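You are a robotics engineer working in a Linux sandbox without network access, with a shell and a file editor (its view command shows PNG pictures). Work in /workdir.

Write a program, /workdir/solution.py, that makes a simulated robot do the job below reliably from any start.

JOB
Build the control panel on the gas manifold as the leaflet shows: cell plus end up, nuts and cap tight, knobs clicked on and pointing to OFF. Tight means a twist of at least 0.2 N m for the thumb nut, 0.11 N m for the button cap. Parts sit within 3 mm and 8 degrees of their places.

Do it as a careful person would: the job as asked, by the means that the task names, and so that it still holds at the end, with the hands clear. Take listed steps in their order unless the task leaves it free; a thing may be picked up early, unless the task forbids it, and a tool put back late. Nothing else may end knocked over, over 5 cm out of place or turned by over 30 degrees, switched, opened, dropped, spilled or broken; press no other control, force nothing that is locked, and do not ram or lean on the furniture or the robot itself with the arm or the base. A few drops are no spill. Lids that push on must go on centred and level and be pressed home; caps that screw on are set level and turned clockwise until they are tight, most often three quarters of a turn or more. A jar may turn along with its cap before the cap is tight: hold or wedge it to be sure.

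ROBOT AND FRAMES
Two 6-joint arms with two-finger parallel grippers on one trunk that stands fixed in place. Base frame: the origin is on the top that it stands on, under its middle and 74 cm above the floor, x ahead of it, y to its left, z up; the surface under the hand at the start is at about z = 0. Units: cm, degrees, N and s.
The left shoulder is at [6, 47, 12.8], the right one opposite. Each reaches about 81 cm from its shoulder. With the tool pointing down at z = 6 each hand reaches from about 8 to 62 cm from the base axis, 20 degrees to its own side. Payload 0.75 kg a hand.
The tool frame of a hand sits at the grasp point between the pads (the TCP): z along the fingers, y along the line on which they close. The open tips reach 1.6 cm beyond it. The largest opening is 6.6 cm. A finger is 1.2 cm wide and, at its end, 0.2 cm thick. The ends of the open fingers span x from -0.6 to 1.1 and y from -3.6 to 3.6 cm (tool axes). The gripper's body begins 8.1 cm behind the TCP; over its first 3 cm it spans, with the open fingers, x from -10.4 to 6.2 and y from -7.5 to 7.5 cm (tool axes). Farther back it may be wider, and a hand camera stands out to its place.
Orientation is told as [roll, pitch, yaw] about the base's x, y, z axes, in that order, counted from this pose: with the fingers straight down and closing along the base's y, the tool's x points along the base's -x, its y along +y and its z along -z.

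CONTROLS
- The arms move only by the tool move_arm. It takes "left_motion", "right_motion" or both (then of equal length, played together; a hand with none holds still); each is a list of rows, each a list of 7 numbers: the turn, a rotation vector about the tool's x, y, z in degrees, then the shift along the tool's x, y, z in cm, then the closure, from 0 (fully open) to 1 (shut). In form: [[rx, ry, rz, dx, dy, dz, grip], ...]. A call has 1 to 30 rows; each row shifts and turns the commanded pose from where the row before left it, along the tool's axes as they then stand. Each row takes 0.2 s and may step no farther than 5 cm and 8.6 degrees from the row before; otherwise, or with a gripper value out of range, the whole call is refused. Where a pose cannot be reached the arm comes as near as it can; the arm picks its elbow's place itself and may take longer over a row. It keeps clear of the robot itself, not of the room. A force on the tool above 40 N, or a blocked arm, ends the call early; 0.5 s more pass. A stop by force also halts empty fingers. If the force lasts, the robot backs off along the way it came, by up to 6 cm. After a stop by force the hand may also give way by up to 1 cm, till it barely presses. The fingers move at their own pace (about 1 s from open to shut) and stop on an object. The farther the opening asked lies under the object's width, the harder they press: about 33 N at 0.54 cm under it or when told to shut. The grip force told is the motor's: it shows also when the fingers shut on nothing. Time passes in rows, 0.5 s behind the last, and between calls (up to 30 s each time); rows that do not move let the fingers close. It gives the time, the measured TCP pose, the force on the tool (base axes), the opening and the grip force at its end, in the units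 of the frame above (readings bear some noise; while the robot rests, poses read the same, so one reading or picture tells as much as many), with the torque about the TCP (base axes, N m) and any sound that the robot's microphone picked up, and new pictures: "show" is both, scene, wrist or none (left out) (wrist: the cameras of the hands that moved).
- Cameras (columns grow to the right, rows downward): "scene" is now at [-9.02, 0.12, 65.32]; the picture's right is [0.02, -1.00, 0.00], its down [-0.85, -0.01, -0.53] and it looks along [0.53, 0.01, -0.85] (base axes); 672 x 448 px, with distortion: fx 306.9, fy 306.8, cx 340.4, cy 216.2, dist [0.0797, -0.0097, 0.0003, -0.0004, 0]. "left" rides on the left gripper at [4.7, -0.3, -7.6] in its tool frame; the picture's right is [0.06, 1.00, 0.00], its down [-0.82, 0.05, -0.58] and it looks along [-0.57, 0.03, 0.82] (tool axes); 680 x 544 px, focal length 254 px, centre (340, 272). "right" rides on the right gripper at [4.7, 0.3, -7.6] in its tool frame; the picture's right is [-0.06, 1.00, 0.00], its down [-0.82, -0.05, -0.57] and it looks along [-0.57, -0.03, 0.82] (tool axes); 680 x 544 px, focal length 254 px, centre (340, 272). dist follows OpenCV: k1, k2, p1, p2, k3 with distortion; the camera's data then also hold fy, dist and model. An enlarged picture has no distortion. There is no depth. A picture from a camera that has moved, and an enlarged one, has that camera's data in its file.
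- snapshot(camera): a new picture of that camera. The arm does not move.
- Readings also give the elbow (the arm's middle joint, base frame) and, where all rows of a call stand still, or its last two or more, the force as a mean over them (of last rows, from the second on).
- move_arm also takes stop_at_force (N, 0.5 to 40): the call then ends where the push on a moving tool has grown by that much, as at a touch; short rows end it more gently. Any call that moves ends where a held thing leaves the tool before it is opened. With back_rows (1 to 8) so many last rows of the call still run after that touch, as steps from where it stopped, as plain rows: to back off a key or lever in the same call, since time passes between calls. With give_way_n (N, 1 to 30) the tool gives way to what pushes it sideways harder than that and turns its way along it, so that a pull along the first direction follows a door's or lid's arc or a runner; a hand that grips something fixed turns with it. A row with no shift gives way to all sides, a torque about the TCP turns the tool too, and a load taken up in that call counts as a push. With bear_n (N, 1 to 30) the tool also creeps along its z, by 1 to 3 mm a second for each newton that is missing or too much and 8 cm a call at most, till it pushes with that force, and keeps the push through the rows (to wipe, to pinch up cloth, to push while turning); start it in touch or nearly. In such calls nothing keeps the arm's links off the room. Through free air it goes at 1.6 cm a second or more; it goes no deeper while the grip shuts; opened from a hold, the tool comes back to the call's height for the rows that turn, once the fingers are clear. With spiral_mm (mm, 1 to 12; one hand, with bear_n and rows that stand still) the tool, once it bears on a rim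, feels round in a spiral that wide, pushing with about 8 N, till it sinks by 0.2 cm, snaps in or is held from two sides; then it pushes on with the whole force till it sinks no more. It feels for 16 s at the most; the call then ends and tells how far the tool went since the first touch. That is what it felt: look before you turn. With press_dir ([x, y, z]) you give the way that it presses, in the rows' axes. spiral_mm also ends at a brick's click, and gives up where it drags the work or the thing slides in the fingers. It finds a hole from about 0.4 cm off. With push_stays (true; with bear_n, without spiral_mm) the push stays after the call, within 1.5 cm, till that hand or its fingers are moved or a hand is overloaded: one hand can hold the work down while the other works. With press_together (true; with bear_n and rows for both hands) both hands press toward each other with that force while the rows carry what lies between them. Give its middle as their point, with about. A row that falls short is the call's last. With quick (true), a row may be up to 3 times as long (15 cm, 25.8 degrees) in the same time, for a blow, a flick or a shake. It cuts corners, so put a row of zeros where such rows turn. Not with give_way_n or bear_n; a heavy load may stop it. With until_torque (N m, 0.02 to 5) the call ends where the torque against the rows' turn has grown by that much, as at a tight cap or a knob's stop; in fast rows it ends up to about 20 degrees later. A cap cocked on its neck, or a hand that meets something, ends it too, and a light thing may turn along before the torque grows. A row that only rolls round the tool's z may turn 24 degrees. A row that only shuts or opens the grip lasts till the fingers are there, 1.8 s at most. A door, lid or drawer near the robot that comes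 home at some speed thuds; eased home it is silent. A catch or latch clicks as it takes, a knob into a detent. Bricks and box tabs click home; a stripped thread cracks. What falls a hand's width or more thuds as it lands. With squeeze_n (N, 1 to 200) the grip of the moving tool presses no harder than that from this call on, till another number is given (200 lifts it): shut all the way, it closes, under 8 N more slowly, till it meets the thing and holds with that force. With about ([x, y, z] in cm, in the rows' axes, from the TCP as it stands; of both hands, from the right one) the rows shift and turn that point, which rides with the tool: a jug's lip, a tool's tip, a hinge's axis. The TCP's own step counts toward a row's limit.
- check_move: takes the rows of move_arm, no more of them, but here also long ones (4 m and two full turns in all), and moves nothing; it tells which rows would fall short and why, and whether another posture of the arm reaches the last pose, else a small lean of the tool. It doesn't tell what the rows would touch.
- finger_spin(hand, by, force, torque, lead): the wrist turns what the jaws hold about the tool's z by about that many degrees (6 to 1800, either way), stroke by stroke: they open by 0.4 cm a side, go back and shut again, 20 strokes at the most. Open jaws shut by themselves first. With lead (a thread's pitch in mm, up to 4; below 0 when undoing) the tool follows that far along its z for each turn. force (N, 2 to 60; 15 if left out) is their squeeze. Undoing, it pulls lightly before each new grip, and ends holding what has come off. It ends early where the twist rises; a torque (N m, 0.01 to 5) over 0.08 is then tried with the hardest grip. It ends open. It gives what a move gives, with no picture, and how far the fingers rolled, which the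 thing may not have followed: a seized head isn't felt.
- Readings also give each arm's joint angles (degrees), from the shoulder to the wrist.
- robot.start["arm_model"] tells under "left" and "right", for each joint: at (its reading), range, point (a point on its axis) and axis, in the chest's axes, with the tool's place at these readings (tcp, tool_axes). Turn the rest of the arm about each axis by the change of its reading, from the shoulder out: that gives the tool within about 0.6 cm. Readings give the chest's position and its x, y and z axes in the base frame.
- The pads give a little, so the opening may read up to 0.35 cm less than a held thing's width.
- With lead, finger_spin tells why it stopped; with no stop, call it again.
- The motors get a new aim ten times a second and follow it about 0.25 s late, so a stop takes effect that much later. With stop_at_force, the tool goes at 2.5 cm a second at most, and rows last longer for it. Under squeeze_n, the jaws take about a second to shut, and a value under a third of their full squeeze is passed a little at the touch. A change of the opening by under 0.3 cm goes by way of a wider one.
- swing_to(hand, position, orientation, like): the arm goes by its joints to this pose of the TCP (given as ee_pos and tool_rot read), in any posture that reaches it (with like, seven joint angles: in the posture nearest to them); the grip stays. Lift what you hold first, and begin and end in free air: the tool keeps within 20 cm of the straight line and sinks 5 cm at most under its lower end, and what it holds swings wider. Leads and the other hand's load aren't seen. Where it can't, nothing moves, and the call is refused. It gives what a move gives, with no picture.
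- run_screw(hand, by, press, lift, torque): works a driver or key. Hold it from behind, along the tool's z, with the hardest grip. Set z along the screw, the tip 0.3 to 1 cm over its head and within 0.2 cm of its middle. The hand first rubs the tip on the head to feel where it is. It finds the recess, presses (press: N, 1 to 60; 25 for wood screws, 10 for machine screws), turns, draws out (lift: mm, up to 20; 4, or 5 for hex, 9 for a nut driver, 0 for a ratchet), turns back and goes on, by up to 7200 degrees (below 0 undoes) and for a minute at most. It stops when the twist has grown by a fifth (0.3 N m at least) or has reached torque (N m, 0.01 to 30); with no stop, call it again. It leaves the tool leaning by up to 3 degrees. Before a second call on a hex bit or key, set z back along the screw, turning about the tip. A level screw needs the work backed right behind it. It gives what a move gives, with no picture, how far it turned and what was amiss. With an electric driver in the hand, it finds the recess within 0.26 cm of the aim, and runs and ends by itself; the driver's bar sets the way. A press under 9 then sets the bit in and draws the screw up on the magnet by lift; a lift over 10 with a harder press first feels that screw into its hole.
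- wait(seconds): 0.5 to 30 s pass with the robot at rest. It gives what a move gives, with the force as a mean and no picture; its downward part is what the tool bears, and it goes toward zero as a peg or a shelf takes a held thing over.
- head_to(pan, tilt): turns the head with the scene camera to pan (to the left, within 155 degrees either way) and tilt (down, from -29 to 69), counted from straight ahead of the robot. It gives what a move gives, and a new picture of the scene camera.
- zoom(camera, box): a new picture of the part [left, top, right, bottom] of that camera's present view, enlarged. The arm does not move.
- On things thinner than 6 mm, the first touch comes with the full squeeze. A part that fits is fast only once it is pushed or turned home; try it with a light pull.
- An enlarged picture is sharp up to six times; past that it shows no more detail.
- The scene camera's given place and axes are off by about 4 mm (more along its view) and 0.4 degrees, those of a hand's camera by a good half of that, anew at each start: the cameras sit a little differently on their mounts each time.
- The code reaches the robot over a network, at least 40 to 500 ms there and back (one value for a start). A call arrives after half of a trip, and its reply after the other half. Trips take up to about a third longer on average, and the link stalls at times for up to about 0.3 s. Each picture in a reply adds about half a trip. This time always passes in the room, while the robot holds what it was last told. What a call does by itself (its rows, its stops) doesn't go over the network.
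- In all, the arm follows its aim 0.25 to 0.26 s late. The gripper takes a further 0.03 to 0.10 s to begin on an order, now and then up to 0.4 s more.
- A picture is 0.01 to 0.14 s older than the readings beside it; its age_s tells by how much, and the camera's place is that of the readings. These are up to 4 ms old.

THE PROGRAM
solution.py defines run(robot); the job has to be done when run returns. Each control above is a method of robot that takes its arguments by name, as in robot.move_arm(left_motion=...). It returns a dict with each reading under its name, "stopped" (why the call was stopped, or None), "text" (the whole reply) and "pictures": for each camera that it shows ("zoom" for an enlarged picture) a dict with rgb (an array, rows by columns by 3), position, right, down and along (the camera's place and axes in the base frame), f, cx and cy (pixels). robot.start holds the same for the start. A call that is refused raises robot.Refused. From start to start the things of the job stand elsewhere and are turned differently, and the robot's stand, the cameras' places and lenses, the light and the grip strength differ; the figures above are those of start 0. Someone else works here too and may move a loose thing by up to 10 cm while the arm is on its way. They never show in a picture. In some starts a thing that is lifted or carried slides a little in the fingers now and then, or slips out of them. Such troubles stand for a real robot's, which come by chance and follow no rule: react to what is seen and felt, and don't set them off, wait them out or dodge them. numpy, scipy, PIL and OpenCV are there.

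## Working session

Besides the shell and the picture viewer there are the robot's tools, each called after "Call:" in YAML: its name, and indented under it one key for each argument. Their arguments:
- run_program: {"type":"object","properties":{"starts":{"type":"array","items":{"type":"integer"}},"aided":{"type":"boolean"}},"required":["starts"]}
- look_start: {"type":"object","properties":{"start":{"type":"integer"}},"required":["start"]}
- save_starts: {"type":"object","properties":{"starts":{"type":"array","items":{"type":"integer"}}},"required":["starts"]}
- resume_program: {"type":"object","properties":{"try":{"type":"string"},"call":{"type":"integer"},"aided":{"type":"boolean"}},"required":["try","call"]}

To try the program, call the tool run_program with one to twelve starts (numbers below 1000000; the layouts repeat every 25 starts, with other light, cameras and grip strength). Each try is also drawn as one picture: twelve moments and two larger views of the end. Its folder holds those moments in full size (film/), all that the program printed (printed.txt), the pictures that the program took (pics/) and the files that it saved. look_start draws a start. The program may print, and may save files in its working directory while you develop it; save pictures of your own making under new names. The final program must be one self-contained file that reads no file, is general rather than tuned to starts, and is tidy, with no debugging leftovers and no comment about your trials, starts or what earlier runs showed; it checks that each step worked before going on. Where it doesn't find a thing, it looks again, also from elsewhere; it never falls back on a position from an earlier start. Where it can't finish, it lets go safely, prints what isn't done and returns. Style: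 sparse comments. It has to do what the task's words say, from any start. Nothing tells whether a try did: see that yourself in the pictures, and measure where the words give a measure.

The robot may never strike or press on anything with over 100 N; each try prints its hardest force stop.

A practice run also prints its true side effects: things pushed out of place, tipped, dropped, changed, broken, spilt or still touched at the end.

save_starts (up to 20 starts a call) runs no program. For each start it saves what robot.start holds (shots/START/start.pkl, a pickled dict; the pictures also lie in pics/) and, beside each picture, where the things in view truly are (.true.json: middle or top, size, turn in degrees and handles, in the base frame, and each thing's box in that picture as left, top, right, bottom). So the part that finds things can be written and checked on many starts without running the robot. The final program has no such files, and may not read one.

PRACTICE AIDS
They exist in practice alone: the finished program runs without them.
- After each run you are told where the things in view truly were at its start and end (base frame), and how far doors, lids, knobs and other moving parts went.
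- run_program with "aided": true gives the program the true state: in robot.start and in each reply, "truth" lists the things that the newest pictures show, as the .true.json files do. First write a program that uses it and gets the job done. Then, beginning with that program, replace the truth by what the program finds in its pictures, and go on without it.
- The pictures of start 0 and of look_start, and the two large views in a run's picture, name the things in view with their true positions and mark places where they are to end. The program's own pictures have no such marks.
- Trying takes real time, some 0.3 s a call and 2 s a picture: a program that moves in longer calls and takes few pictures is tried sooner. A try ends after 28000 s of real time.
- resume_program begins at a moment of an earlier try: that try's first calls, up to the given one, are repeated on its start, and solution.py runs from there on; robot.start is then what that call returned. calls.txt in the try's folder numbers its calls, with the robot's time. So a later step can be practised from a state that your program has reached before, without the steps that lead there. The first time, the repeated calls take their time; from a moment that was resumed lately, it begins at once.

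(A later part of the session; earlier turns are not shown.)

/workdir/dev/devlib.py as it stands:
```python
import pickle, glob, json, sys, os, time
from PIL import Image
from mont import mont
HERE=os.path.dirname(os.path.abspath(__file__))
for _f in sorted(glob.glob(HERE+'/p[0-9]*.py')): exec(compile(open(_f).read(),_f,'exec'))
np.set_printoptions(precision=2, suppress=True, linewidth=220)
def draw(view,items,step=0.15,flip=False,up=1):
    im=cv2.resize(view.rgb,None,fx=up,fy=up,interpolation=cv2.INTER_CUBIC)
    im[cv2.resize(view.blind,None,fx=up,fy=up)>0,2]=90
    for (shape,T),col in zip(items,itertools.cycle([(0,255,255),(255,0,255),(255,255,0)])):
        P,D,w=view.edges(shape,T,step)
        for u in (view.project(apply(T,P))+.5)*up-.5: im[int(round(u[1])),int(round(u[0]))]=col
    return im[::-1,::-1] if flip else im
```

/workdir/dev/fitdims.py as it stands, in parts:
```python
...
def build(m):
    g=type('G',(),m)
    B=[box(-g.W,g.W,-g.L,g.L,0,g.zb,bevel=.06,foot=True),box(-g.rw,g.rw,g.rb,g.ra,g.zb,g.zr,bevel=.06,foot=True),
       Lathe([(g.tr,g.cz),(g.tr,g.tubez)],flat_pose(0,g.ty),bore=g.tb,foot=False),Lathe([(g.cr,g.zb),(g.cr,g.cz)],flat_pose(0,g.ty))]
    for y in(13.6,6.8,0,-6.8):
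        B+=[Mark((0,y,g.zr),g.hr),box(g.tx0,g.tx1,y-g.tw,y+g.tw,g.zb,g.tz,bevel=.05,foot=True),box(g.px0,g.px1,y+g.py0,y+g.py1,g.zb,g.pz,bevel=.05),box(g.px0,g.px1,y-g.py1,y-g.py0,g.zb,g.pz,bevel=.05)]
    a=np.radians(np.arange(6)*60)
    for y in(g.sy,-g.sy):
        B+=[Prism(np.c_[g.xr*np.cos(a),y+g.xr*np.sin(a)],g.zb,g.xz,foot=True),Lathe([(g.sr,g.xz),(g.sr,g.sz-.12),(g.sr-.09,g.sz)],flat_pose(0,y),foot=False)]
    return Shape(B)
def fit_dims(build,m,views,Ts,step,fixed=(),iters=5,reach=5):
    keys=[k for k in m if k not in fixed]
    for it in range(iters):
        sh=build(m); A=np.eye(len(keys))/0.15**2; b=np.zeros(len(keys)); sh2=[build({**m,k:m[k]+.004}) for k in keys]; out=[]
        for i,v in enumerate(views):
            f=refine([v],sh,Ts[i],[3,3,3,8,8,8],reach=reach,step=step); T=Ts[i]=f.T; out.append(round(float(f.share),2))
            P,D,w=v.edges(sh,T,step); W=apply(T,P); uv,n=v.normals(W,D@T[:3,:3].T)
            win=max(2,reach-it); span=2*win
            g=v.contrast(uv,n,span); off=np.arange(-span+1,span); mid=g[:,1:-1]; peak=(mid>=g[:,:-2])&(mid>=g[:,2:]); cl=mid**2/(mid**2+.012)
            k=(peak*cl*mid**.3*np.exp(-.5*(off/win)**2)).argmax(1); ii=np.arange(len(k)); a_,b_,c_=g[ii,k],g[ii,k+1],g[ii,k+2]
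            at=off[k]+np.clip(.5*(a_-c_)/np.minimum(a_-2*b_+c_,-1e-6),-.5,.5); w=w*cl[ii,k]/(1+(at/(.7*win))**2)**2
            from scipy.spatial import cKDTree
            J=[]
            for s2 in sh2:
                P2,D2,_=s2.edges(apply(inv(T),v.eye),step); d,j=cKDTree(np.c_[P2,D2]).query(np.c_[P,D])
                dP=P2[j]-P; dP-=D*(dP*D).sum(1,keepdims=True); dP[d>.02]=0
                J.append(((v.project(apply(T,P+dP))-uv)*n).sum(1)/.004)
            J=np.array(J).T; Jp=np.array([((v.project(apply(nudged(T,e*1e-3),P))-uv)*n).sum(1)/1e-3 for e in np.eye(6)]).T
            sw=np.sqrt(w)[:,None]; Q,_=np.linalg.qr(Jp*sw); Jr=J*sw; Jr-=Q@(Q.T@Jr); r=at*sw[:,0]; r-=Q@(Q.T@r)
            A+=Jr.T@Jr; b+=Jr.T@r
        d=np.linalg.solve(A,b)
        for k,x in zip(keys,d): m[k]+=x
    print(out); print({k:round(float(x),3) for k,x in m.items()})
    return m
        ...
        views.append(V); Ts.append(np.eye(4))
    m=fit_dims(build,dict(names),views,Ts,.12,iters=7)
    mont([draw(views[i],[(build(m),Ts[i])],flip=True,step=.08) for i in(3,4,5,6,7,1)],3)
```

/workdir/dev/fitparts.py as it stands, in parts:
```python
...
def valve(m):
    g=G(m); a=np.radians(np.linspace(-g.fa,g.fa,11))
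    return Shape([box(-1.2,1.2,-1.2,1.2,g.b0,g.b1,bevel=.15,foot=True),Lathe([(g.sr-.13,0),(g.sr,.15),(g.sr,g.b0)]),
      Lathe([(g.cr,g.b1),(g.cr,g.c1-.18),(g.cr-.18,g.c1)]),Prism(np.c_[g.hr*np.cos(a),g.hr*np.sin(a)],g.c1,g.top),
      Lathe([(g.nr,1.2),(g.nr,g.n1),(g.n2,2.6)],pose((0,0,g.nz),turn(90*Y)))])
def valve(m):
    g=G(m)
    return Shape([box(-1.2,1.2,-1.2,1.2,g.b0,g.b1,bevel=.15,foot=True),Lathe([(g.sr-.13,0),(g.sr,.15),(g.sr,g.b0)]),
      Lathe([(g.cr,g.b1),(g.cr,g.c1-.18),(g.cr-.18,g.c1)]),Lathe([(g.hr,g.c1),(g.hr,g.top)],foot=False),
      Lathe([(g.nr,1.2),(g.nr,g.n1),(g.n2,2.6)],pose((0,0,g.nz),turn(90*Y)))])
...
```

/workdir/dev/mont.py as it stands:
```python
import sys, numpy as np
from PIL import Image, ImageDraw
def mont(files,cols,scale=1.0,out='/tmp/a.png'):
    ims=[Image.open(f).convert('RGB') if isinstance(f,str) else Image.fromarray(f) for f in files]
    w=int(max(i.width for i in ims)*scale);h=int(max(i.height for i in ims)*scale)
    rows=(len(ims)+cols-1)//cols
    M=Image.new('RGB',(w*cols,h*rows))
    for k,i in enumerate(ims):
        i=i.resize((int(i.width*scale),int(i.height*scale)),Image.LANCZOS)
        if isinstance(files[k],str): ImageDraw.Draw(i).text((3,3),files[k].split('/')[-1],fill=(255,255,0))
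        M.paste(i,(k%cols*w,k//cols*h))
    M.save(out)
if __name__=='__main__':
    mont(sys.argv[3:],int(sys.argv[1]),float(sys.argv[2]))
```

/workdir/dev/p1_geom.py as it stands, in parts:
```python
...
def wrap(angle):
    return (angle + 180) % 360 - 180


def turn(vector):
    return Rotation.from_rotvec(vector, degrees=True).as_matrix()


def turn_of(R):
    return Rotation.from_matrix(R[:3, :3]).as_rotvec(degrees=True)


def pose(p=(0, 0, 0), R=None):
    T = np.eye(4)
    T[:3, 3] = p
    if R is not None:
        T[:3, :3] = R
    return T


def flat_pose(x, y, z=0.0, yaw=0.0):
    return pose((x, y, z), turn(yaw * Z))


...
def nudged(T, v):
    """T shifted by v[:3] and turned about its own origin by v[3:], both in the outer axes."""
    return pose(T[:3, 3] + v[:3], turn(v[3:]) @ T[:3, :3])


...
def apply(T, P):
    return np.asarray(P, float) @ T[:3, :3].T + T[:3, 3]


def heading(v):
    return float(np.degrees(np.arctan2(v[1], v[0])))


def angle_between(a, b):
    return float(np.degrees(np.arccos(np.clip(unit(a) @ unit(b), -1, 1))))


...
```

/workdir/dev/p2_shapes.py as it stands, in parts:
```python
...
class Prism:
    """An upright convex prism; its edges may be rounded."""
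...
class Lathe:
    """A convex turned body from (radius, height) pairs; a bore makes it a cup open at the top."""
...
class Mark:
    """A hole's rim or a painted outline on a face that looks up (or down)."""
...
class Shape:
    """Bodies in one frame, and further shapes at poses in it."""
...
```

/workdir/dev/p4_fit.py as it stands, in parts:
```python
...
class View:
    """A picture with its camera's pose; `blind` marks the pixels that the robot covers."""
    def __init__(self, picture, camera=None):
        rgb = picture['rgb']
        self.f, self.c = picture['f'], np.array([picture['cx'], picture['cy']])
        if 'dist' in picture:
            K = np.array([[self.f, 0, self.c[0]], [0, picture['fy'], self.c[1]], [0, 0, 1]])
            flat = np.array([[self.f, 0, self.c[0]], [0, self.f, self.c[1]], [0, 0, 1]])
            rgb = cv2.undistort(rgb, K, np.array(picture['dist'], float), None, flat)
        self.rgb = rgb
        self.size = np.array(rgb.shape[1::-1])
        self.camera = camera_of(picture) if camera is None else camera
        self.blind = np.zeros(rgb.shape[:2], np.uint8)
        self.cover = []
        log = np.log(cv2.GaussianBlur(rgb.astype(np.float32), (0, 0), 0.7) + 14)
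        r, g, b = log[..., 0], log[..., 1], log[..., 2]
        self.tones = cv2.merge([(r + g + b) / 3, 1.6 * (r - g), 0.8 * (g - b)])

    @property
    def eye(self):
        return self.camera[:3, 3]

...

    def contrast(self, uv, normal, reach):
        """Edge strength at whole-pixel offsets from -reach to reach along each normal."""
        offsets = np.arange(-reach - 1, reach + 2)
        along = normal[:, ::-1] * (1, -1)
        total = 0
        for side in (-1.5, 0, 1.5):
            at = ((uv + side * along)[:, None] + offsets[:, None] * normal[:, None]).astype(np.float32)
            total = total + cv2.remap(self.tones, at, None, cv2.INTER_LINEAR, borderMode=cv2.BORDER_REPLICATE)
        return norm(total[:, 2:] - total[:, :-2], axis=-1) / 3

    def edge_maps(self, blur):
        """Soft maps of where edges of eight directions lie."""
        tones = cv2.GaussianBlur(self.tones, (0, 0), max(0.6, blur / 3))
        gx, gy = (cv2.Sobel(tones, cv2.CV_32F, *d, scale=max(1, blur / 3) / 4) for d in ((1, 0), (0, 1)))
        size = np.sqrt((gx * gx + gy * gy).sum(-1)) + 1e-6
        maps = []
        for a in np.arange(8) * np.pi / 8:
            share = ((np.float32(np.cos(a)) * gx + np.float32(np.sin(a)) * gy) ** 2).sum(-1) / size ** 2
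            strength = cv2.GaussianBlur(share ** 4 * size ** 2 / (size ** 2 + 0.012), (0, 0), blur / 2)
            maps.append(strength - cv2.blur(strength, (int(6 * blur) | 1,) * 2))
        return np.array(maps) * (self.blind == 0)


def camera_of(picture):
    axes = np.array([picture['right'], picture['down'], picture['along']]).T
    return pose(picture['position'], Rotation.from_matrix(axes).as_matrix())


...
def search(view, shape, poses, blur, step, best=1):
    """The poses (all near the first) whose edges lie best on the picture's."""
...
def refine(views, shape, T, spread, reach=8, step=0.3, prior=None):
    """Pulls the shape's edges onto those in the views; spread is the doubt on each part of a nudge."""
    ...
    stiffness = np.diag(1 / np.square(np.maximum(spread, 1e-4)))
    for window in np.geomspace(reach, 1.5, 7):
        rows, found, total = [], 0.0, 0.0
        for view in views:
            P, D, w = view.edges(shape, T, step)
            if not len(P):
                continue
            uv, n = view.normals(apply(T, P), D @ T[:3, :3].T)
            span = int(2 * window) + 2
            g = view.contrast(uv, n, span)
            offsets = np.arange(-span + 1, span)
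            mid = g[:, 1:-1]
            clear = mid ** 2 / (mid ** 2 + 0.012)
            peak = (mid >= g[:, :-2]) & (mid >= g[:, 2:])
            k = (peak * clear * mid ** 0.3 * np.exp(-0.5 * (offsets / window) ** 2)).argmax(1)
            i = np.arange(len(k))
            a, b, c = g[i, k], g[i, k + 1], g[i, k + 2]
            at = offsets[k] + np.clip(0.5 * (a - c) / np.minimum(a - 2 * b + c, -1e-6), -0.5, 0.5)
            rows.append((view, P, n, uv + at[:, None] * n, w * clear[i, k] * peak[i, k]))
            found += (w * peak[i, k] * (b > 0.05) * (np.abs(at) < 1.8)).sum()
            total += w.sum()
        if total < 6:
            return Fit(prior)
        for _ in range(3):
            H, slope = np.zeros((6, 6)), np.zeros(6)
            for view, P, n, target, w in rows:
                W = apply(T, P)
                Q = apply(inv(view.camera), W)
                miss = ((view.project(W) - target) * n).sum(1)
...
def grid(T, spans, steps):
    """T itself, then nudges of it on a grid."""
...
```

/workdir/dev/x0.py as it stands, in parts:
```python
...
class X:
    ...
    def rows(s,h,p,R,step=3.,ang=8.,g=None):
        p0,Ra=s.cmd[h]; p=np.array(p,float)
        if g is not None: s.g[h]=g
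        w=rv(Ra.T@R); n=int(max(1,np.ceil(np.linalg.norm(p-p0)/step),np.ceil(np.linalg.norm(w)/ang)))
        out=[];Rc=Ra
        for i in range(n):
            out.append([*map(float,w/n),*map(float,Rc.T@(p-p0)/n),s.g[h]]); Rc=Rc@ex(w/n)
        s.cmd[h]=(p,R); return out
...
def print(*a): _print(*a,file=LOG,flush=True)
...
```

View /tmp/a.png

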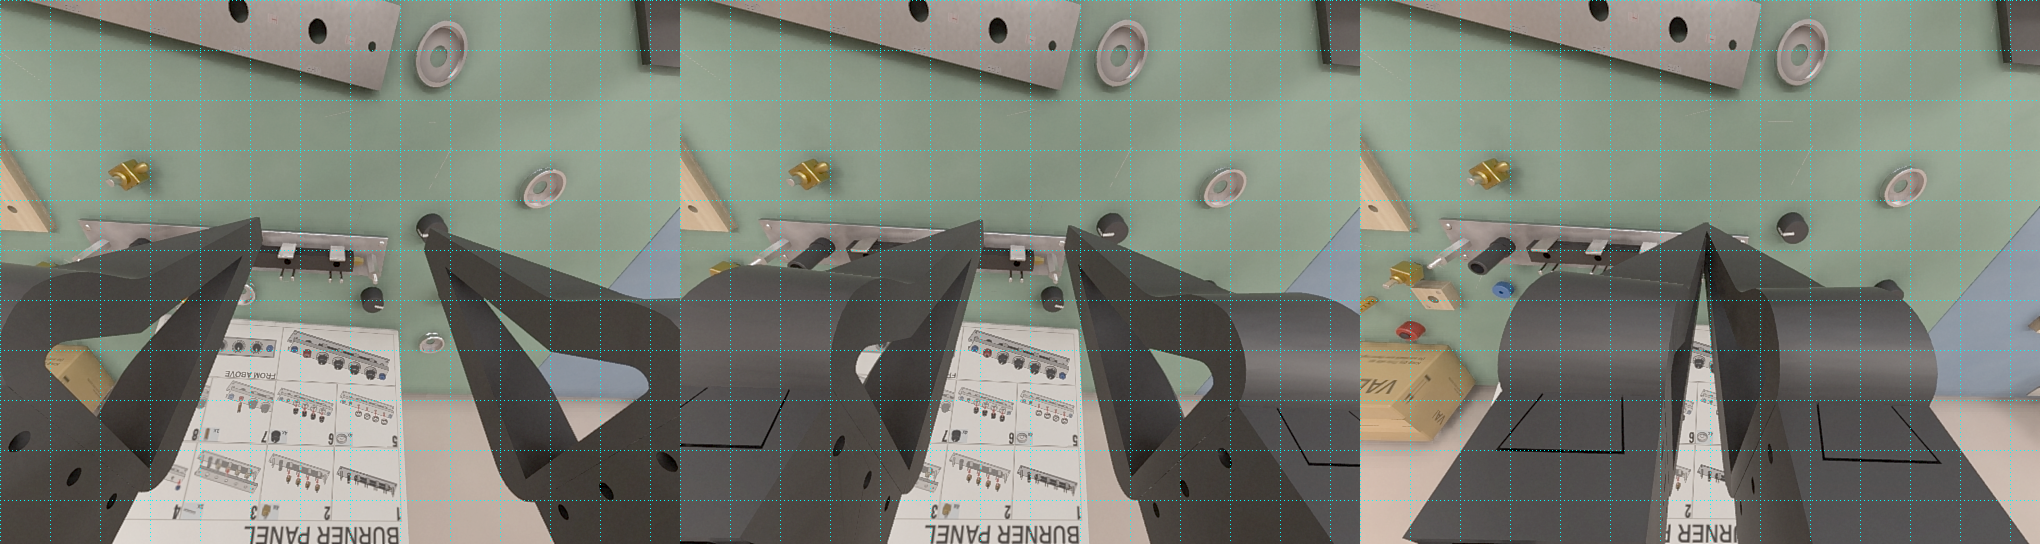

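```bash
cd /workdir/dev; cat > /tmp/m.py <<'EOF'
import sys; sys.path.insert(0,'/workdir/dev')
from devlib import *
M=np.array([[0.0597, -0.8162, -0.5747, 4.731], [0.9982, 0.0482, 0.0352, -0.3], [-0.001, -0.5758, 0.8176, -7.48], [0.0, 0.0, 0.0, 1.0]])
obs={'A':[(1,6.6,424,228),(1,3.3,388,225),(-1,6.6,259,218),(-1,3.3,301,220)],'B':[(1,6.6,424,249),(1,3.3,385,247),(-1,6.6,262,240),(-1,3.3,303,242)],
'Ao':[(1,6.6,431,229),(1,3.3,393,226),(-1,6.6,253,218),(-1,3.3,295,220)],
'far':[(1,6.6,510,488),(1,3.3,435,480),(-1,6.6,168,470),(-1,3.3,228,470)],'far2':[(1,6.6,530,502),(1,3.3,453,499),(-1,6.6,148,492),(-1,3.3,212,492)],
'sh':[(1,0,530,290),(1,3.3,620,294),(-1,0,190,272),(-1,3.3,85,265)],'o':[(1,6.6,548,290),(1,3.3,492,293),(1,0,450,287),(-1,6.6,133,272),(-1,3.3,190,275),(-1,0,248,276)]}
for k,o in obs.items():
    o=np.array(o)
    def r(x):
        P=np.c_[0*o[:,0]+x[0],o[:,0]*(o[:,1]/2+x[1])+x[3],0*o[:,0]+x[2]]; Q=apply(inv(M),P)
        return (Q[:,:2]/Q[:,2:]*253.8+[340,272]-o[:,2:]).ravel()
    s=least_squares(r,[0,0,-2,0]); print(k,s.x,np.abs(s.fun).max())
ims=[]
for i in range(8):
    s=pickle.load(open(f'../shots/{i}/start.pkl','rb'))
    for h in('left','right'):
        T=pose(s[h+'_ee_pos'],Rotation.from_euler('xyz',s[h+'_tool_rot'],degrees=True).as_matrix()@DOWN)
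        m=inv(T)@camera_of(s['pictures'][h])
        if i<4: print(i,h,m[:3,3],turn_of(m))
        if h=='right':
            im=s['pictures'][h]['rgb'][195:275,225:455].copy(); im[::3,35]=255; im[::3,195]=255; im[25,::3]=255; ims.append(im)
mont(ims,4,1.5)
EOF
python3 /tmp/m.py
```

```text
A [0.28 0.19 2.46 0.13] 1.208927355889898
B [-0.34  0.04  1.71  0.18] 0.3754052665453287
Ao [0.38 0.37 2.21 0.12] 0.8678601977666744
far [-2.96  0.9  -5.28  0.11] 7.72177600480461
far2 [-3.01  1.19 -5.64  0.15] 4.988249103242538
sh [ 2.18  2.88 -4.06  0.25] 2.4069065376425556
o [-0.03  3.1  -1.25  0.21] 4.963716500658279
0 left [ 4.75 -0.28 -7.48] [-28.18 -26.42  83.67]
0 right [ 4.69  0.26 -7.59] [-26.94 -28.44  90.25]
1 left [ 4.7  -0.23 -7.53] [-27.93 -26.41  83.6 ]
1 right [ 4.72  0.27 -7.57] [-26.69 -28.53  90.25]
2 left [ 4.64 -0.23 -7.49] [-28.05 -26.45  83.69]
2 right [ 4.73  0.29 -7.57] [-26.84 -28.54  90.2 ]
3 left [ 4.61 -0.28 -7.48] [-28.15 -26.46  83.55]
3 right [ 4.71  0.3  -7.6 ] [-26.91 -28.5   90.11]
```

View /tmp/a.png

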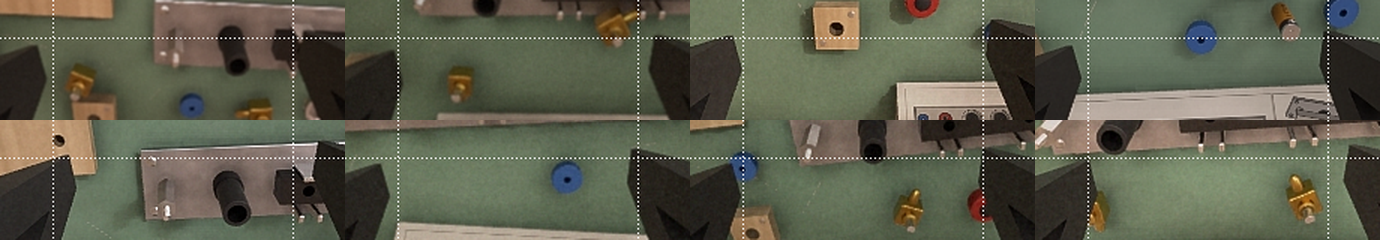

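```bash
cd /workdir/dev; cat > p3_parts.py <<'EOF'
# ---------------------------------------------------------------- the parts
# The manifold's frame lies on the mat under its middle, x to the rear (OFF), y to the gas inlet.

SEATS = (13.6, 6.8, 0.0, -6.8)
STUDS = (18.65, -18.65)
TUBE = -13.33
PLATE_TOP, RAIL_TOP, POST_TOP, TUBE_TOP, STUD_TOP = 0.6, 2.8, 5.0, 6.38, 6.6


def manifold_shape():
    bodies = [box(-3.3, 3.3, -20.65, 20.65, 0, PLATE_TOP, bevel=0.08),
              box(-1.2, 1.2, -9.15, 16.0, PLATE_TOP, RAIL_TOP, bevel=0.06, foot=True),
              Lathe([(1.07, 2.0), (1.07, TUBE_TOP)], flat_pose(0, TUBE), bore=0.745, foot=False),
              Lathe([(1.27, PLATE_TOP), (1.27, 2.0)], flat_pose(0, TUBE))]
    for y in SEATS:
        bodies += [Mark((0, y, RAIL_TOP), 0.465),
                   box(-1.69, -1.38, y - 0.98, y + 0.98, PLATE_TOP, 4.0, bevel=0.05, foot=True),
                   box(1.64, 2.26, y + 0.62, y + 0.94, PLATE_TOP, 4.16, bevel=0.05),
                   box(1.64, 2.26, y - 0.94, y - 0.62, PLATE_TOP, 4.16, bevel=0.05)]
    a = np.radians(np.arange(6) * 60)
    for y in STUDS:
        bodies += [Prism(np.c_[0.8 * np.cos(a), y + 0.8 * np.sin(a)], PLATE_TOP, POST_TOP, foot=True),
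                   Lathe([(0.29, POST_TOP), (0.29, STUD_TOP - 0.12), (0.2, STUD_TOP)], flat_pose(0, y), foot=False)]
    return Shape(bodies)


MANIFOLD = manifold_shape()
EOF
cat > kin.py <<'EOF'
from devlib import *
MOUNT={}
def finger_mask(view,tool_from_cam,w):
    for s in(1,-1):
        P=np.array([(x,s*(w/2+y),z) for xs,ys,z in[((-.9,.9),(-.2,.5),2.0),((-3.4,2.7),(.3,3.3),-3.8),((-3.3,2.5),(.8,3.3),-6.5)] for x in xs for y in ys])
        Q=apply(inv(tool_from_cam),P); uv=Q[:,:2]/Q[:,2:]*view.f+view.c
        cv2.fillConvexPoly(view.blind,cv2.convexHull(uv.astype(np.int32)),1)
def tool(l,h): return pose(l[h+'_ee_pos'],Rotation.from_euler('xyz',l[h+'_tool_rot'],degrees=True).as_matrix()@DOWN)
if __name__=='__main__':
  out={};ims=[]
  for st in(0,1,3):
    S,D=pickle.load(open(f'../runs/008_start{st}/D.pkl','rb'))
    v=View(S); t=time.time()
    c=search(v,MANIFOLD,grid(flat_pose(38,0),[10,10,0,0,0,12],[.5,.5,1,1,1,1.5]),2.5,.8)[0]
    f=refine([v],MANIFOLD,c,[2,2,1e-3,1e-3,1e-3,3],reach=3); M=f.T
    print(st,M[:3,3],heading(M[:,0]),f.share,time.time()-t)
    R=[]
    for tag,h,cmd,l,p in D:
        if tag not in('cal','step'): continue
        v=View(p); T=tool(l,h); finger_mask(v,inv(T)@v.camera,l[h+'_grip_width'])
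        W=pose(T[:3,3]-8*T[:3,2],T[:3,:3])
        hyp=[W@pose(R=turn(np.array(r)))@inv(W)@M for r in itertools.product(np.arange(-4,4.1,.5),np.arange(-4,4.1,.5),np.arange(-8,8.1,1))]
        fs=[refine([v],MANIFOLD,c,[3,3,3,6,6,6],reach=7) for c in search(v,MANIFOLD,[M]+hyp,5,.8,best=40)[::20]]
        f=max(fs,key=lambda f:f.share); f=refine([v],MANIFOLD,f.T,[3,3,3,6,6,6],reach=3,step=.2)
        true=M@inv(f.T)@T; e=gap(true,T)
        print(h[0],tag,np.array(l[h+'_joint angles'])[[0,1,3,4,5,6]].round(0).astype(int),'sh %.2f %4d'%(f.share,f.count),e[:3],T[:3,:3].T@e[3:]) if st==0 or f.share<.6 else 0
        R.append((tag,h,cmd,l,v.camera,f.T,f.information,f.share))
        if tag=='cal' and st==1 and h=='right': ims.append(draw(v,[(MANIFOLD,f.T)]))
    out[st]=(M,R)
  pickle.dump(out,open('kin.pkl','wb')); mont(ims[:8],4,.6)
EOF
time python3 kin.py
```

```text
0 [40.45  0.01  0.  ] 0.06883155294576145 0.9214387609537396 6.229323387145996
r cal [62 23 70  0 87 63] sh 0.97  572 [-0.38  0.56 -1.22] [-0.42 -4.05 -6.45]
r cal [ 49  14  89   0  79 -11] sh 0.95 1398 [ 0.39  0.65 -0.92] [ 1.21 -1.07 -6.63]
r cal [ 42  23  72  -5  86 -78] sh 0.85 1003 [-0.13  0.7  -1.08] [ 2.15  1.81 -6.32]
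r cal [  41   41   42    0   97 -129] sh 0.92  458 [-0.24  0.37 -0.66] [ 0.33  3.11 -6.22]
r cal [ 53  38  46 -16 116 -42] sh 0.88 1666 [ 0.36  0.4  -1.02] [ 1.17 -0.51 -6.14]
r cal [ 55  -7 130  -5  28   8] sh 0.90 1099 [ 0.14  0.75 -0.62] [ 0.74 -1.89 -7.72]
r cal [ 46  41  44  19 111  50] sh 0.95  552 [ 0.3   0.53 -0.97] [-0.1  -0.54 -5.95]
r cal [ 59  34  58   0  90 109] sh 0.92 1043 [ 0.3   0.45 -0.7 ] [-1.2  -0.34 -6.45]
r cal [ 86  14  85 -20  82  90] sh 0.97  632 [-0.21  1.   -1.35] [-0.76 -2.91 -6.21]
r cal [ -6 -20 118  26  81 -90] sh 0.84 1171 [ 0.42 -1.36  1.75] [-1.04  2.81 -4.88]
r cal [62 24 68  0 88 62] sh 0.97  567 [-0.55  0.91 -1.25] [ 0.43 -4.41 -5.78]
r step [53 28 68  0 84 52] sh 0.95  487 [ 0.39  0.59 -0.86] [-0.26 -1.36 -6.05]
r step [52 28 68  0 84 52] sh 0.95  527 [ 0.4   0.54 -0.8 ] [-0.44 -1.19 -6.19]
r step [52 29 68  0 84 52] sh 0.94  536 [ 0.35  0.53 -0.79] [-0.5  -1.29 -6.31]
r step [52 29 67  0 84 52] sh 0.94  556 [ 0.28  0.5  -0.79] [-0.55 -1.5  -6.46]
r step [52 29 67  0 84 52] sh 0.95  561 [ 0.33  0.51 -0.78] [-0.52 -1.29 -6.42]
r step [52 29 67  0 84 52] sh 0.94  543 [ 0.33  0.48 -0.78] [-0.58 -1.4  -6.5 ]
r step [52 29 68  0 84 52] sh 0.95  463 [ 0.46  0.56 -0.85] [-0.28 -1.11 -6.05]
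r step [53 29 69  0 83 52] sh 0.94  452 [ 0.41  0.6  -0.87] [-0.17 -1.18 -6.03]
r step [53 29 69  0 82 52] sh 0.92  443 [ 0.51  0.62 -0.87] [-0.13 -0.9  -6.06]
r step [53 29 70  0 82 52] sh 0.93  429 [ 0.56  0.64 -0.91] [ 0.13 -0.79 -6.11]
r step [53 29 70  0 82 52] sh 0.89  417 [ 0.64  0.66 -0.98] [ 0.31 -0.62 -6.17]
r step [53 29 70  0 83 52] sh 0.90  426 [ 0.63  0.66 -1.01] [ 0.32 -0.69 -6.15]
r step [53 29 69  0 84 52] sh 0.95  437 [ 0.59  0.63 -0.93] [ 0.12 -0.79 -6.1 ]
l cal [62 23 69  0 88 62] sh 0.98  659 [-0.31  0.26 -1.03] [-1.72 -3.24 -0.92]
l cal [ 49  13  88   0  79 -11] sh 0.90 1356 [ 0.4   0.48 -0.17] [ 0.2   2.08 -0.7 ]
l cal [ 42  23  72  -5  86 -77] sh 0.88 1480 [ 0.19  0.6  -0.67] [ 0.88  0.75 -1.05]
l cal [  41   41   42    0   97 -129] sh 0.95  554 [ 0.25  0.45 -0.25] [ 2.21  0.65 -0.57]
l cal [ 53  38  46 -16 116 -42] sh 0.91 1614 [0.58 0.41 0.26] [ 1.85  2.13 -0.71]
l cal [ 55  -7 130  -5  28   8] sh 0.92  950 [ 0.23  0.4  -0.43] [-0.35  1.75 -0.34]
l cal [ 46  41  44  19 111  50] sh 0.97  563 [ 0.48  0.04 -0.1 ] [-2.31  1.23 -1.78]
l cal [ 59  34  58   0  90 109] sh 0.92 1131 [ 0.67  0.17 -0.18] [-1.63 -0.96 -0.87]
l cal [ 86  14  85 -21  82  90] sh 0.96  628 [ 0.36  0.13 -0.65] [-1.63 -1.94 -0.96]
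l cal [ -6 -21 118  26  81 -90] sh 0.86 1178 [0.04 0.96 0.61] [ 2.93  1.36 -1.51]
l cal [62 22 71  0 86 62] sh 0.98  671 [-0.23  0.33 -0.95] [-1.51 -2.93 -0.78]
1 [35.38  4.95  0.  ] 0.24252005560182988 0.9462713750885359 6.053067922592163
r cal [ 86  14  85 -20  82  89] sh 0.40  550 [-0.65 -2.01 -2.56] [-2.18 -1.22 -3.  ]
r cal [ -6 -20 119  26  81 -91] sh 0.57 1167 [-0.61 -0.1  -0.38] [ 4.33 -3.03 -7.75]
3 [30.71 -4.98  0.  ] -0.32917823301900084 0.9167090409844402 5.837218284606934
real	2m26.121s
user	2m24.327s
sys	0m0.968s
```

```bash
cd /workdir/dev; cat > kin2.py <<'EOF'
from kin import *
SH={'left':np.array([6,47,12.8]),'right':np.array([6,-47,12.8])}
UP,FO,HA=30.594,30.,19.97
def ik(h,T):
    w=T[:3,3]-HA*T[:3,2]-SH[h]; a=heading(w); d=norm(w)
    q2=angle_between(w,Z)-np.degrees(np.arccos(np.clip((d*d+UP*UP-FO*FO)/(2*d*UP),-1,1)))
    q3=180-np.degrees(np.arccos(np.clip((UP*UP+FO*FO-d*d)/(2*UP*FO),-1,1)))
    F=turn(a*Z)@turn((q2+q3)*Y)
    return np.r_[a,q2,q3,Rotation.from_matrix(F.T@T[:3,:3]).as_euler('ZYZ',degrees=True)]
AX=[Z,Y,Y,Z,Y,Z]; LN=[0,UP,0,FO,0,HA]
def chain(h,q,sag=None):
    T=pose(SH[h]); fr=[]
    for ax,a,l in zip(AX,q,LN):
        T=T@pose(R=turn(ax*a)); fr.append(T); T=T@pose(l*Z)
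    return T,fr
def grav(h,q):
    T,fr=chain(h,q)
    ms=[(1,.8,apply(fr[1],[0,0,20])),(2,.6,apply(fr[2],[0,0,16])),(5,.9,apply(fr[5],[-1,0,7]))]
    return np.array([sum(m*9.81*np.cross((c-fr[j][:3,3])/100,-Z)@(fr[j][:3,:3]@AX[j]) for k,m,c in ms if k>=j) for j in range(6)])
out=pickle.load(open('kin.pkl','rb'))
def run(use,verbose=False):
  for st,(M,R) in out.items():
    R=[r for r in R if r[7]>.75]
    pre=[]
    for tag,h,cmd,l,cam,Tm,info,sh in R:
        T=tool(l,h); q=ik(h,T); qc=ik(h,pose(*cmd)); pre.append((h,q,grav(h,q),wrap(qc-q),inv(T)@cam,inv(cam)@Tm,cam,Tm,info))
    def res(x,show=False):
        Mm=nudged(M,np.r_[x[0],x[1],0,0,0,x[2]]); o=[x[:3]/[.6,.4,.5]]
        for k,h in enumerate(('left','right')):
            p=x[3+30*k:33+30*k]
            o+=[p[:6]/[2,2,2,3,3,6],p[6:12]/(1 if 'sag' in use else 1e-3),p[12:18]/[.25,.25,.25,.25,.25,.25],p[18:24]/(1 if 'bl' in use else 1e-3),p[24:30]/(1 if 'gs' in use else 1e-3)]
        for h,q,g,dq,mount,cm,cam,Tm,info in pre:
            p=x[3:33] if h=='left' else x[33:]
            T=chain(h,q+p[:6]+p[6:12]*g+p[18:24]*np.tanh(dq/.1)+p[24:30]*np.tanh(g/.05))[0]
            C=T@nudged(mount,p[12:18])
            e=gap(cam@inv(C)@Mm,Tm)
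            sl=np.zeros((6,6))
            A=np.eye(6); d=Tm[:3,3]-(cam@inv(mount))[:3,3]; A[:3,3:]=-np.radians(1)*np.array([[0,-d[2],d[1]],[d[2],0,-d[0]],[-d[1],d[0],0]])
            cov=inv(info)+A@np.diag(np.square([.08,.08,.08,.3,.3,.3]))@A.T
            o.append(np.linalg.cholesky(inv(cov)).T@e)
            if show:
                true=Mm@inv(cm)@inv(nudged(mount,p[12:18])); ee=gap(true,T); Ai=inv(A)
                print(h[0],q.round(0).astype(int),dq.round(1),ee[:3],T[:3,:3].T@ee[3:],'sd',np.sqrt(np.diag(Ai@inv(info)@Ai.T))[[0,2,4]])
        return np.concatenate(o)
    s=least_squares(res,np.zeros(63),loss='soft_l1')
    print(use,st,'cost',round(s.cost,1),len(pre),'M',s.x[:3])
    if verbose:
        for k in(0,1): print(s.x[3+30*k:33+30*k])
        if st==0: res(s.x,True)
if __name__=='__main__':
    run([]); run(['sag']); run(['sag','bl']); run(['sag','gs'],True)
EOF
time python3 kin2.py
```

```text
[] 0 cost 54.8 35 M [-0.26  0.27  0.4 ]
[] 1 cost 37.1 27 M [-0.4  -0.3  -0.55]
[] 3 cost 55.1 35 M [0.1  0.47 0.89]
['sag'] 0 cost 54.4 35 M [-0.19  0.29  0.39]
['sag'] 1 cost 36.6 27 M [-0.42 -0.3  -0.55]
['sag'] 3 cost 53.8 35 M [0.18 0.53 0.88]
['sag', 'bl'] 0 cost 53.3 35 M [-0.19  0.28  0.33]
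['sag', 'bl'] 1 cost 35.0 27 M [-0.4  -0.28 -0.55]
['sag', 'bl'] 3 cost 51.0 35 M [0.17 0.51 0.89]
['sag', 'gs'] 0 cost 54.2 35 M [-0.2   0.28  0.41]
[ 0.35  0.52 -0.37  0.79  1.37 -0.97 -0.   -0.02  0.09 -0.11 -0.02 -0.    0.17 -0.13 -0.06  0.14  0.02  0.01 -0.    0.   -0.    0.   -0.   -0.    0.    0.13 -0.09 -0.02 -0.03 -0.02]
[ 0.83  0.76 -0.55 -0.9  -1.61 -5.75 -0.   -0.03  0.15 -0.52  0.06 -0.   -0.22  0.03  0.3  -0.05  0.11 -0.01 -0.   -0.    0.    0.   -0.    0.   -0.    0.18 -0.13  0.04 -0.05 -0.06]
r [63 34 59  0 87 63] [-0.1  0.8 -1.3  0.2  0.6 -0.2] [-0.74 -0.09 -0.42] [ 0.25 -2.83 -0.21] sd [0.19 0.23 0.72]
r [ 49  25  78   0  79 -11] [-0.4 -1.4 -0.1  0.1  0.4 -0.6] [ 0.06 -0.02 -0.13] [ 0.16 -0.36 -0.25] sd [0.14 0.14 0.66]
r [ 42  34  61  -5  86 -77] [-0.2  0.7 -0.8 -0.2  0.4 -0.2] [-0.34  0.13 -0.26] [ 0.91  1.04 -0.02] sd [0.13 0.12 0.56]
r [  41   52   30    0   97 -129] [-0.2  0.3 -0.  -0.1 -0.2 -0.2] [-0.31 -0.05  0.2 ] [ 0.1   1.63 -0.14] sd [0.13 0.12 0.55]
r [ 53  49  35 -16 116 -42] [-0.   0.3 -0.5 -0.1  0.2  0.1] [ 0.17 -0.14 -0.09] [-0.33 -0.51 -0.24] sd [0.16 0.13 0.61]
r [ 55   5 118  -5  28   8] [ 0.5 -1.   0.6 -0.8 -0.6  1.1] [-0.06 -0.08 -0.31] [ 0.78 -0.92 -0.77] sd [0.16 0.25 0.92]
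r [ 46  52  33  19 111  50] [-0.2  0.6 -0.8  0.2  0.5  0.4] [ 0.11 -0.01  0.12] [ 0.01  0.64 -0.26] sd [0.13 0.15 0.61]
r [ 59  45  47   0  90 109] [-0.1 -1.3 -0.5 -0.1 -0.2 -0.1] [0.01 0.05 0.15] [ 0.08  0.15 -0.26] sd [0.1  0.09 0.52]
r [ 86  26  74 -20  82  90] [-0.2 -1.8 -0.   0.2  0.2 -0.7] [-0.39  0.24 -0.78] [ 0.53 -1.96  0.29] sd [0.35 0.57 1.3 ]
r [ -6  -9 107  26  81 -90] [ 0.7  0.6 -0.6 -0.6 -0.2  0.6] [-0.06 -1.49  2.37] [-1.84  1.77  1.06] sd [0.55 0.87 1.18]
r [62 35 57  0 88 62] [ 0.  -0.1  0.5  0.3 -0.2  0.1] [-0.92  0.26 -0.45] [ 1.12 -3.15  0.43] sd [0.19 0.22 0.7 ]
r [53 39 57  0 84 53] [-0.2  0.2  0.3  0.1 -0.6 -0.2] [-0.02  0.02 -0.04] [ 0.05 -0.09  0.24] sd [0.14 0.13 0.7 ]
r [52 40 57  0 84 52] [-0.1  0.1  0.3  0.1 -0.4 -0.1] [-0.01 -0.03  0.03] [-0.15  0.07  0.11] sd [0.13 0.1  0.66]
r [52 40 56  0 84 52] [-0.2  0.2 -0.1  0.1 -0.1 -0.2] [-0.06 -0.03  0.03] [-0.2  -0.03 -0.  ] sd [0.13 0.09 0.65]
r [52 40 56  0 84 52] [-0.2  0.1 -0.1  0.1 -0.  -0.2] [-0.12 -0.07  0.03] [-0.25 -0.24 -0.16] sd [0.11 0.09 0.6 ]
r [52 40 56  0 84 52] [-0.  -0.2  0.5  0.1 -0.3 -0. ] [-0.08 -0.05  0.05] [-0.23 -0.03 -0.12] sd [0.12 0.08 0.61]
r [52 40 56  0 84 52] [ 0.1 -0.4  0.5  0.1 -0.2  0.1] [-0.08 -0.08  0.04] [-0.28 -0.14 -0.19] sd [0.11 0.09 0.6 ]
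r [52 40 57  0 83 52] [ 0.1 -0.7  0.3  0.1 -0.1  0.1] [ 0.06  0.   -0.02] [0.01 0.16 0.26] sd [0.12 0.12 0.67]
r [53 40 57  0 83 53] [ 0.  -1.   0.3  0.  -0.   0. ] [ 0.02  0.04 -0.04] [0.12 0.1  0.27] sd [0.12 0.12 0.66]
r [53 40 58  0 82 53] [ 0.  -0.9  0.4  0.1 -0.2  0.1] [ 0.12  0.06 -0.04] [0.15 0.38 0.26] sd [0.12 0.11 0.66]
r [53 40 59  0 81 53] [-0.  -0.6  0.2  0.1 -0.   0.1] [ 0.17  0.09 -0.09] [0.41 0.51 0.22] sd [0.11 0.11 0.62]
r [53 40 59  0 82 52] [ 0.  -0.8 -0.4  0.   0.4  0.1] [ 0.25  0.11 -0.15] [0.58 0.68 0.15] sd [0.1  0.1  0.58]
r [53 40 58  0 83 52] [ 0.  -0.9 -0.7  0.1  0.3  0.1] [ 0.24  0.12 -0.17] [0.58 0.61 0.15] sd [0.11 0.11 0.62]
r [53 40 58  0 84 53] [ 0.  -0.9 -0.7  0.1  0.4  0.1] [ 0.2   0.08 -0.09] [0.38 0.5  0.19] sd [0.12 0.12 0.64]
l [-62  34  58   0  88 -62] [-0.1  0.6 -0.  -0.2 -0.3 -0.1] [-0.71 -0.   -0.75] [ 0.05 -3.3  -0.09] sd [0.19 0.2  0.68]
l [-49  25  77   0  79  11] [ 0.3 -1.2  0.5  0.  -0.2  0.6] [0.15 0.01 0.05] [0.51 0.26 0.08] sd [0.15 0.16 0.67]
l [-42  34  61   5  86  77] [ 0.1  0.8 -0.8  0.1  0.3  0.3] [-0.16 -0.   -0.45] [-0.74 -0.42 -0.2 ] sd [0.16 0.21 0.64]
l [-41  52  31   0  97 129] [ 0.   0.5 -0.4  0.2  0.1  0.3] [-0.24 -0.13  0.05] [0.25 1.1  0.43] sd [0.16 0.13 0.68]
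l [-53  49  35  16 115  42] [-0.1  0.6 -0.5  0.2  0.3 -0.5] [ 0.3  -0.05  0.22] [1.17 0.34 0.51] sd [0.18 0.17 0.63]
l [-55   4 119   5  28  -8] [-0.5 -0.6  0.3  0.5 -0.5 -1.3] [0.01 0.05 0.07] [ 0.1   0.09 -0.14] sd [0.18 0.23 0.89]
l [-46  52  33 -19 111 -50] [ 0.1  0.9 -1.1 -0.5  0.7 -0.4] [ 0.17 -0.23  0.06] [-0.7   0.65 -0.48] sd [0.16 0.16 0.65]
l [ -59   45   47    0   90 -109] [-0.3 -1.1 -0.7 -0.2  0.6 -0.1] [ 0.14 -0.05  0.11] [-0.43  0.37  0.05] sd [0.11 0.09 0.53]
l [-86  25  73  21  82 -90] [ 0.1 -1.4  0.2 -0.6 -0.1  0.6] [-0.22 -0.05 -0.45] [-0.08 -1.12 -0.3 ] sd [0.35 0.56 1.27]
l [  6  -9 107 -26  81  90] [-0.8  0.9 -0.7  0.9 -0.3 -0.9] [0.05 0.71 0.91] [ 1.01  0.57 -0.51] sd [0.51 0.86 1.19]
l [-62  33  59   0  87 -62] [-0.1  1.2 -1.6 -0.3  1.  -0.2] [-0.63  0.07 -0.66] [ 0.25 -2.99  0.04] sd [0.18 0.19 0.67]
['sag', 'gs'] 1 cost 35.9 27 M [-0.45 -0.29 -0.59]
[-0.33  0.06  0.25 -0.54 -0.72 -1.96 -0.    0.01 -0.02 -0.05  0.07  0.    0.25 -0.11 -0.12  0.02 -0.33  0.    0.    0.   -0.   -0.   -0.   -0.   -0.    0.02  0.06  0.   -0.04  0.01]
[ 1.6  -0.21  1.39 -5.03  0.47 -2.09  0.    0.06 -0.39 -0.03  0.51  0.   -0.16 -0.1   0.48 -0.21  0.2   0.   -0.    0.    0.   -0.   -0.   -0.   -0.   -0.05  0.3   0.1   0.15  0.07]
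['sag', 'gs'] 3 cost 53.0 35 M [0.17 0.54 0.88]
[-0.66 -0.17  0.67  4.21 -0.61 -2.06 -0.   -0.02 -0.04  0.06  0.06 -0.    0.1  -0.15 -0.29 -0.25  0.09  0.01  0.   -0.    0.    0.   -0.   -0.    0.   -0.04  0.16  0.02 -0.   -0.  ]
[ 0.37  0.33  0.07  0.93 -2.89  2.18 -0.   -0.06 -0.06 -0.44 -0.06  0.    0.04  0.26  0.21 -0.11 -0.09 -0.01  0.    0.   -0.   -0.    0.    0.   -0.    0.08  0.02  0.12  0.09  0.05]
real	1m30.837s
user	1m55.920s
sys	0m0.132s
```

```bash
cd /workdir/dev; python3 - <<'EOF'
s=open('p4_fit.py').read()
s=s.replace("""        log = np.log(cv2.GaussianBlur(rgb.astype(np.float32), (0, 0), 0.7) + 14)
        r, g, b = log[..., 0], log[..., 1], log[..., 2]
        self.tones = cv2.merge([(r + g + b) / 3, 1.6 * (r - g), 0.8 * (g - b)])
""","""        r, g, b = cv2.split(cv2.GaussianBlur(rgb.astype(np.float32), (0, 0), 0.7))
        self.tones = cv2.merge([(r + g + b) / 3, 1.6 * (r - g), 0.8 * (g - b)])
""")
s=s.replace('''        """Edge strength at whole-pixel offsets from -reach to reach along each normal."""''','''        """The slope of the tones, and the brightness, at offsets -reach to reach along each normal."""''')
s=s.replace("""        return norm(total[:, 2:] - total[:, :-2], axis=-1) / 3
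""","""        return norm(total[:, 2:] - total[:, :-2], axis=-1) / 3, total[:, 1:-1, 0] / 3 + 14
""")
s=s.replace("""        gx, gy = (cv2.Sobel(tones, cv2.CV_32F, *d, scale=max(1, blur / 3) / 4) for d in ((1, 0), (0, 1)))
""","""        gain = max(1, blur / 3) / 4 / (tones[..., :1] + 14)
        gx, gy = (cv2.Sobel(tones, cv2.CV_32F, *d) * gain for d in ((1, 0), (0, 1)))
""")
s=s.replace("""            g = view.contrast(uv, n, span)
            offsets = np.arange(-span + 1, span)
            mid = g[:, 1:-1]
            clear = mid ** 2 / (mid ** 2 + 0.012)
            peak = (mid >= g[:, :-2]) & (mid >= g[:, 2:])
            k = (peak * clear * mid ** 0.3 * np.exp(-0.5 * (offsets / window) ** 2)).argmax(1)
            i = np.arange(len(k))
            a, b, c = g[i, k], g[i, k + 1], g[i, k + 2]
            at = offsets[k] + np.clip(0.5 * (a - c) / np.minimum(a - 2 * b + c, -1e-6), -0.5, 0.5)
            rows.append((view, P, n, uv + at[:, None] * n, w * clear[i, k] * peak[i, k]))
            found += (w * peak[i, k] * (b > 0.05) * (np.abs(at) < 1.8)).sum()
""","""            at, clear = view.nearest_edges(uv, n, window)
            rows.append((view, P, n, uv + at[:, None] * n, w * clear))
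            found += (w * (clear > 0.2) * (np.abs(at) < 1.8)).sum()
""").replace("            span = int(2 * window) + 2\n","")
a=s.index("    def contrast"); b=s.index("    def edge_maps")
s=s[:a]+'''    def nearest_edges(self, uv, normal, window):
        """The offset of the likeliest edge along each normal, and how clear it is (0 to 1)."""
        offsets = np.arange(-int(2 * window) - 3, int(2 * window) + 4)
        along = normal[:, ::-1] * (1, -1)
        tones = 0
        for side in (-1.5, 0, 1.5):
            at = ((uv + side * along)[:, None] + offsets[:, None] * normal[:, None]).astype(np.float32)
            tones = tones + cv2.remap(self.tones, at, None, cv2.INTER_LINEAR, borderMode=cv2.BORDER_REPLICATE) / 3
        slope = norm(tones[:, 2:] - tones[:, :-2], axis=-1)
        before, here, after = slope[:, :-2], slope[:, 1:-1], slope[:, 2:]
        strength = here / (tones[:, 2:-2, 0] + 14)
        clear = strength ** 2 / (strength ** 2 + 0.012) * ((here >= before) & (here >= after))
        k = (clear * strength ** 0.3 * np.exp(-0.5 * (offsets[2:-2] / window) ** 2)).argmax(1)
        a, b, c, clear = (values[np.arange(len(k)), k] for values in (before, here, after, clear))
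        return offsets[2:-2][k] + np.clip(0.5 * (a - c) / np.minimum(a - 2 * b + c, -1e-6), -0.5, 0.5), clear

'''+s[b:]
open('p4_fit.py','w').write(s)
s=open('fitdims.py').read()
a=s.index("            g=v.contrast"); b=s.index("            from scipy.spatial import")
s=s[:a]+"            at,cl=v.nearest_edges(uv,n,win); w=w*cl/(1+(at/(.7*win))**2)**2\n"+s[b:]
s=s.replace("B=[box(-g.W,g.W,-g.L,g.L,0,g.zb,bevel=.06,foot=True)","B=[box(-g.W,g.W,-g.L,g.L,0,g.zb,bevel=.08,foot=False)")
s=s.replace("    m=fit_dims(build,dict(names),views,Ts,.12,iters=7)\n","""    m=fit_dims(build,dict(names),views,Ts,.12,iters=6,fixed=['zb'])
    V=View(pickle.load(open('../runs/006_start0/valve.pkl','rb')))
    T=search(V,MANIFOLD,grid(flat_pose(40.45,0),[0,2,2,0,0,8],[1,.1,.1,1,1,2]),8,.2)[0]; T=refine([V],MANIFOLD,T,[2,2,2,5,5,5],reach=12,step=.1).T
    full=Shape([box(-3.3,3.3,-20.65,20.65,0,.6,foot=True)],[(MANIFOLD,np.eye(4))])
    mont([draw(V,[(full,T)],flip=True,step=.1,up=2)[:560]],1); sys.exit()
""")
open('fitdims.py','w').write(s)
EOF
python3 fitdims.py
```

```text
[0.94, 0.89, 0.93, 0.78, 0.85, 0.83, 0.87, 0.94]
{'L': 20.683, 'W': 3.32, 'zb': 0.6, 'zr': 2.749, 'rw': 1.209, 'ra': 16.002, 'rb': -9.131, 'hr': 0.483, 'tx0': -1.679, 'tx1': -1.367, 'tw': 0.971, 'tz': 3.948, 'px0': 1.624, 'px1': 2.26, 'py0': 0.611, 'py1': 0.952, 'pz': 4.101, 'ty': -13.326, 'tubez': 6.312, 'tr': 1.077, 'tb': 0.75, 'cr': 1.274, 'cz': 1.97, 'sy': 18.643, 'sz': 6.546, 'xz': 4.978, 'xr': 0.796, 'sr': 0.289}
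```

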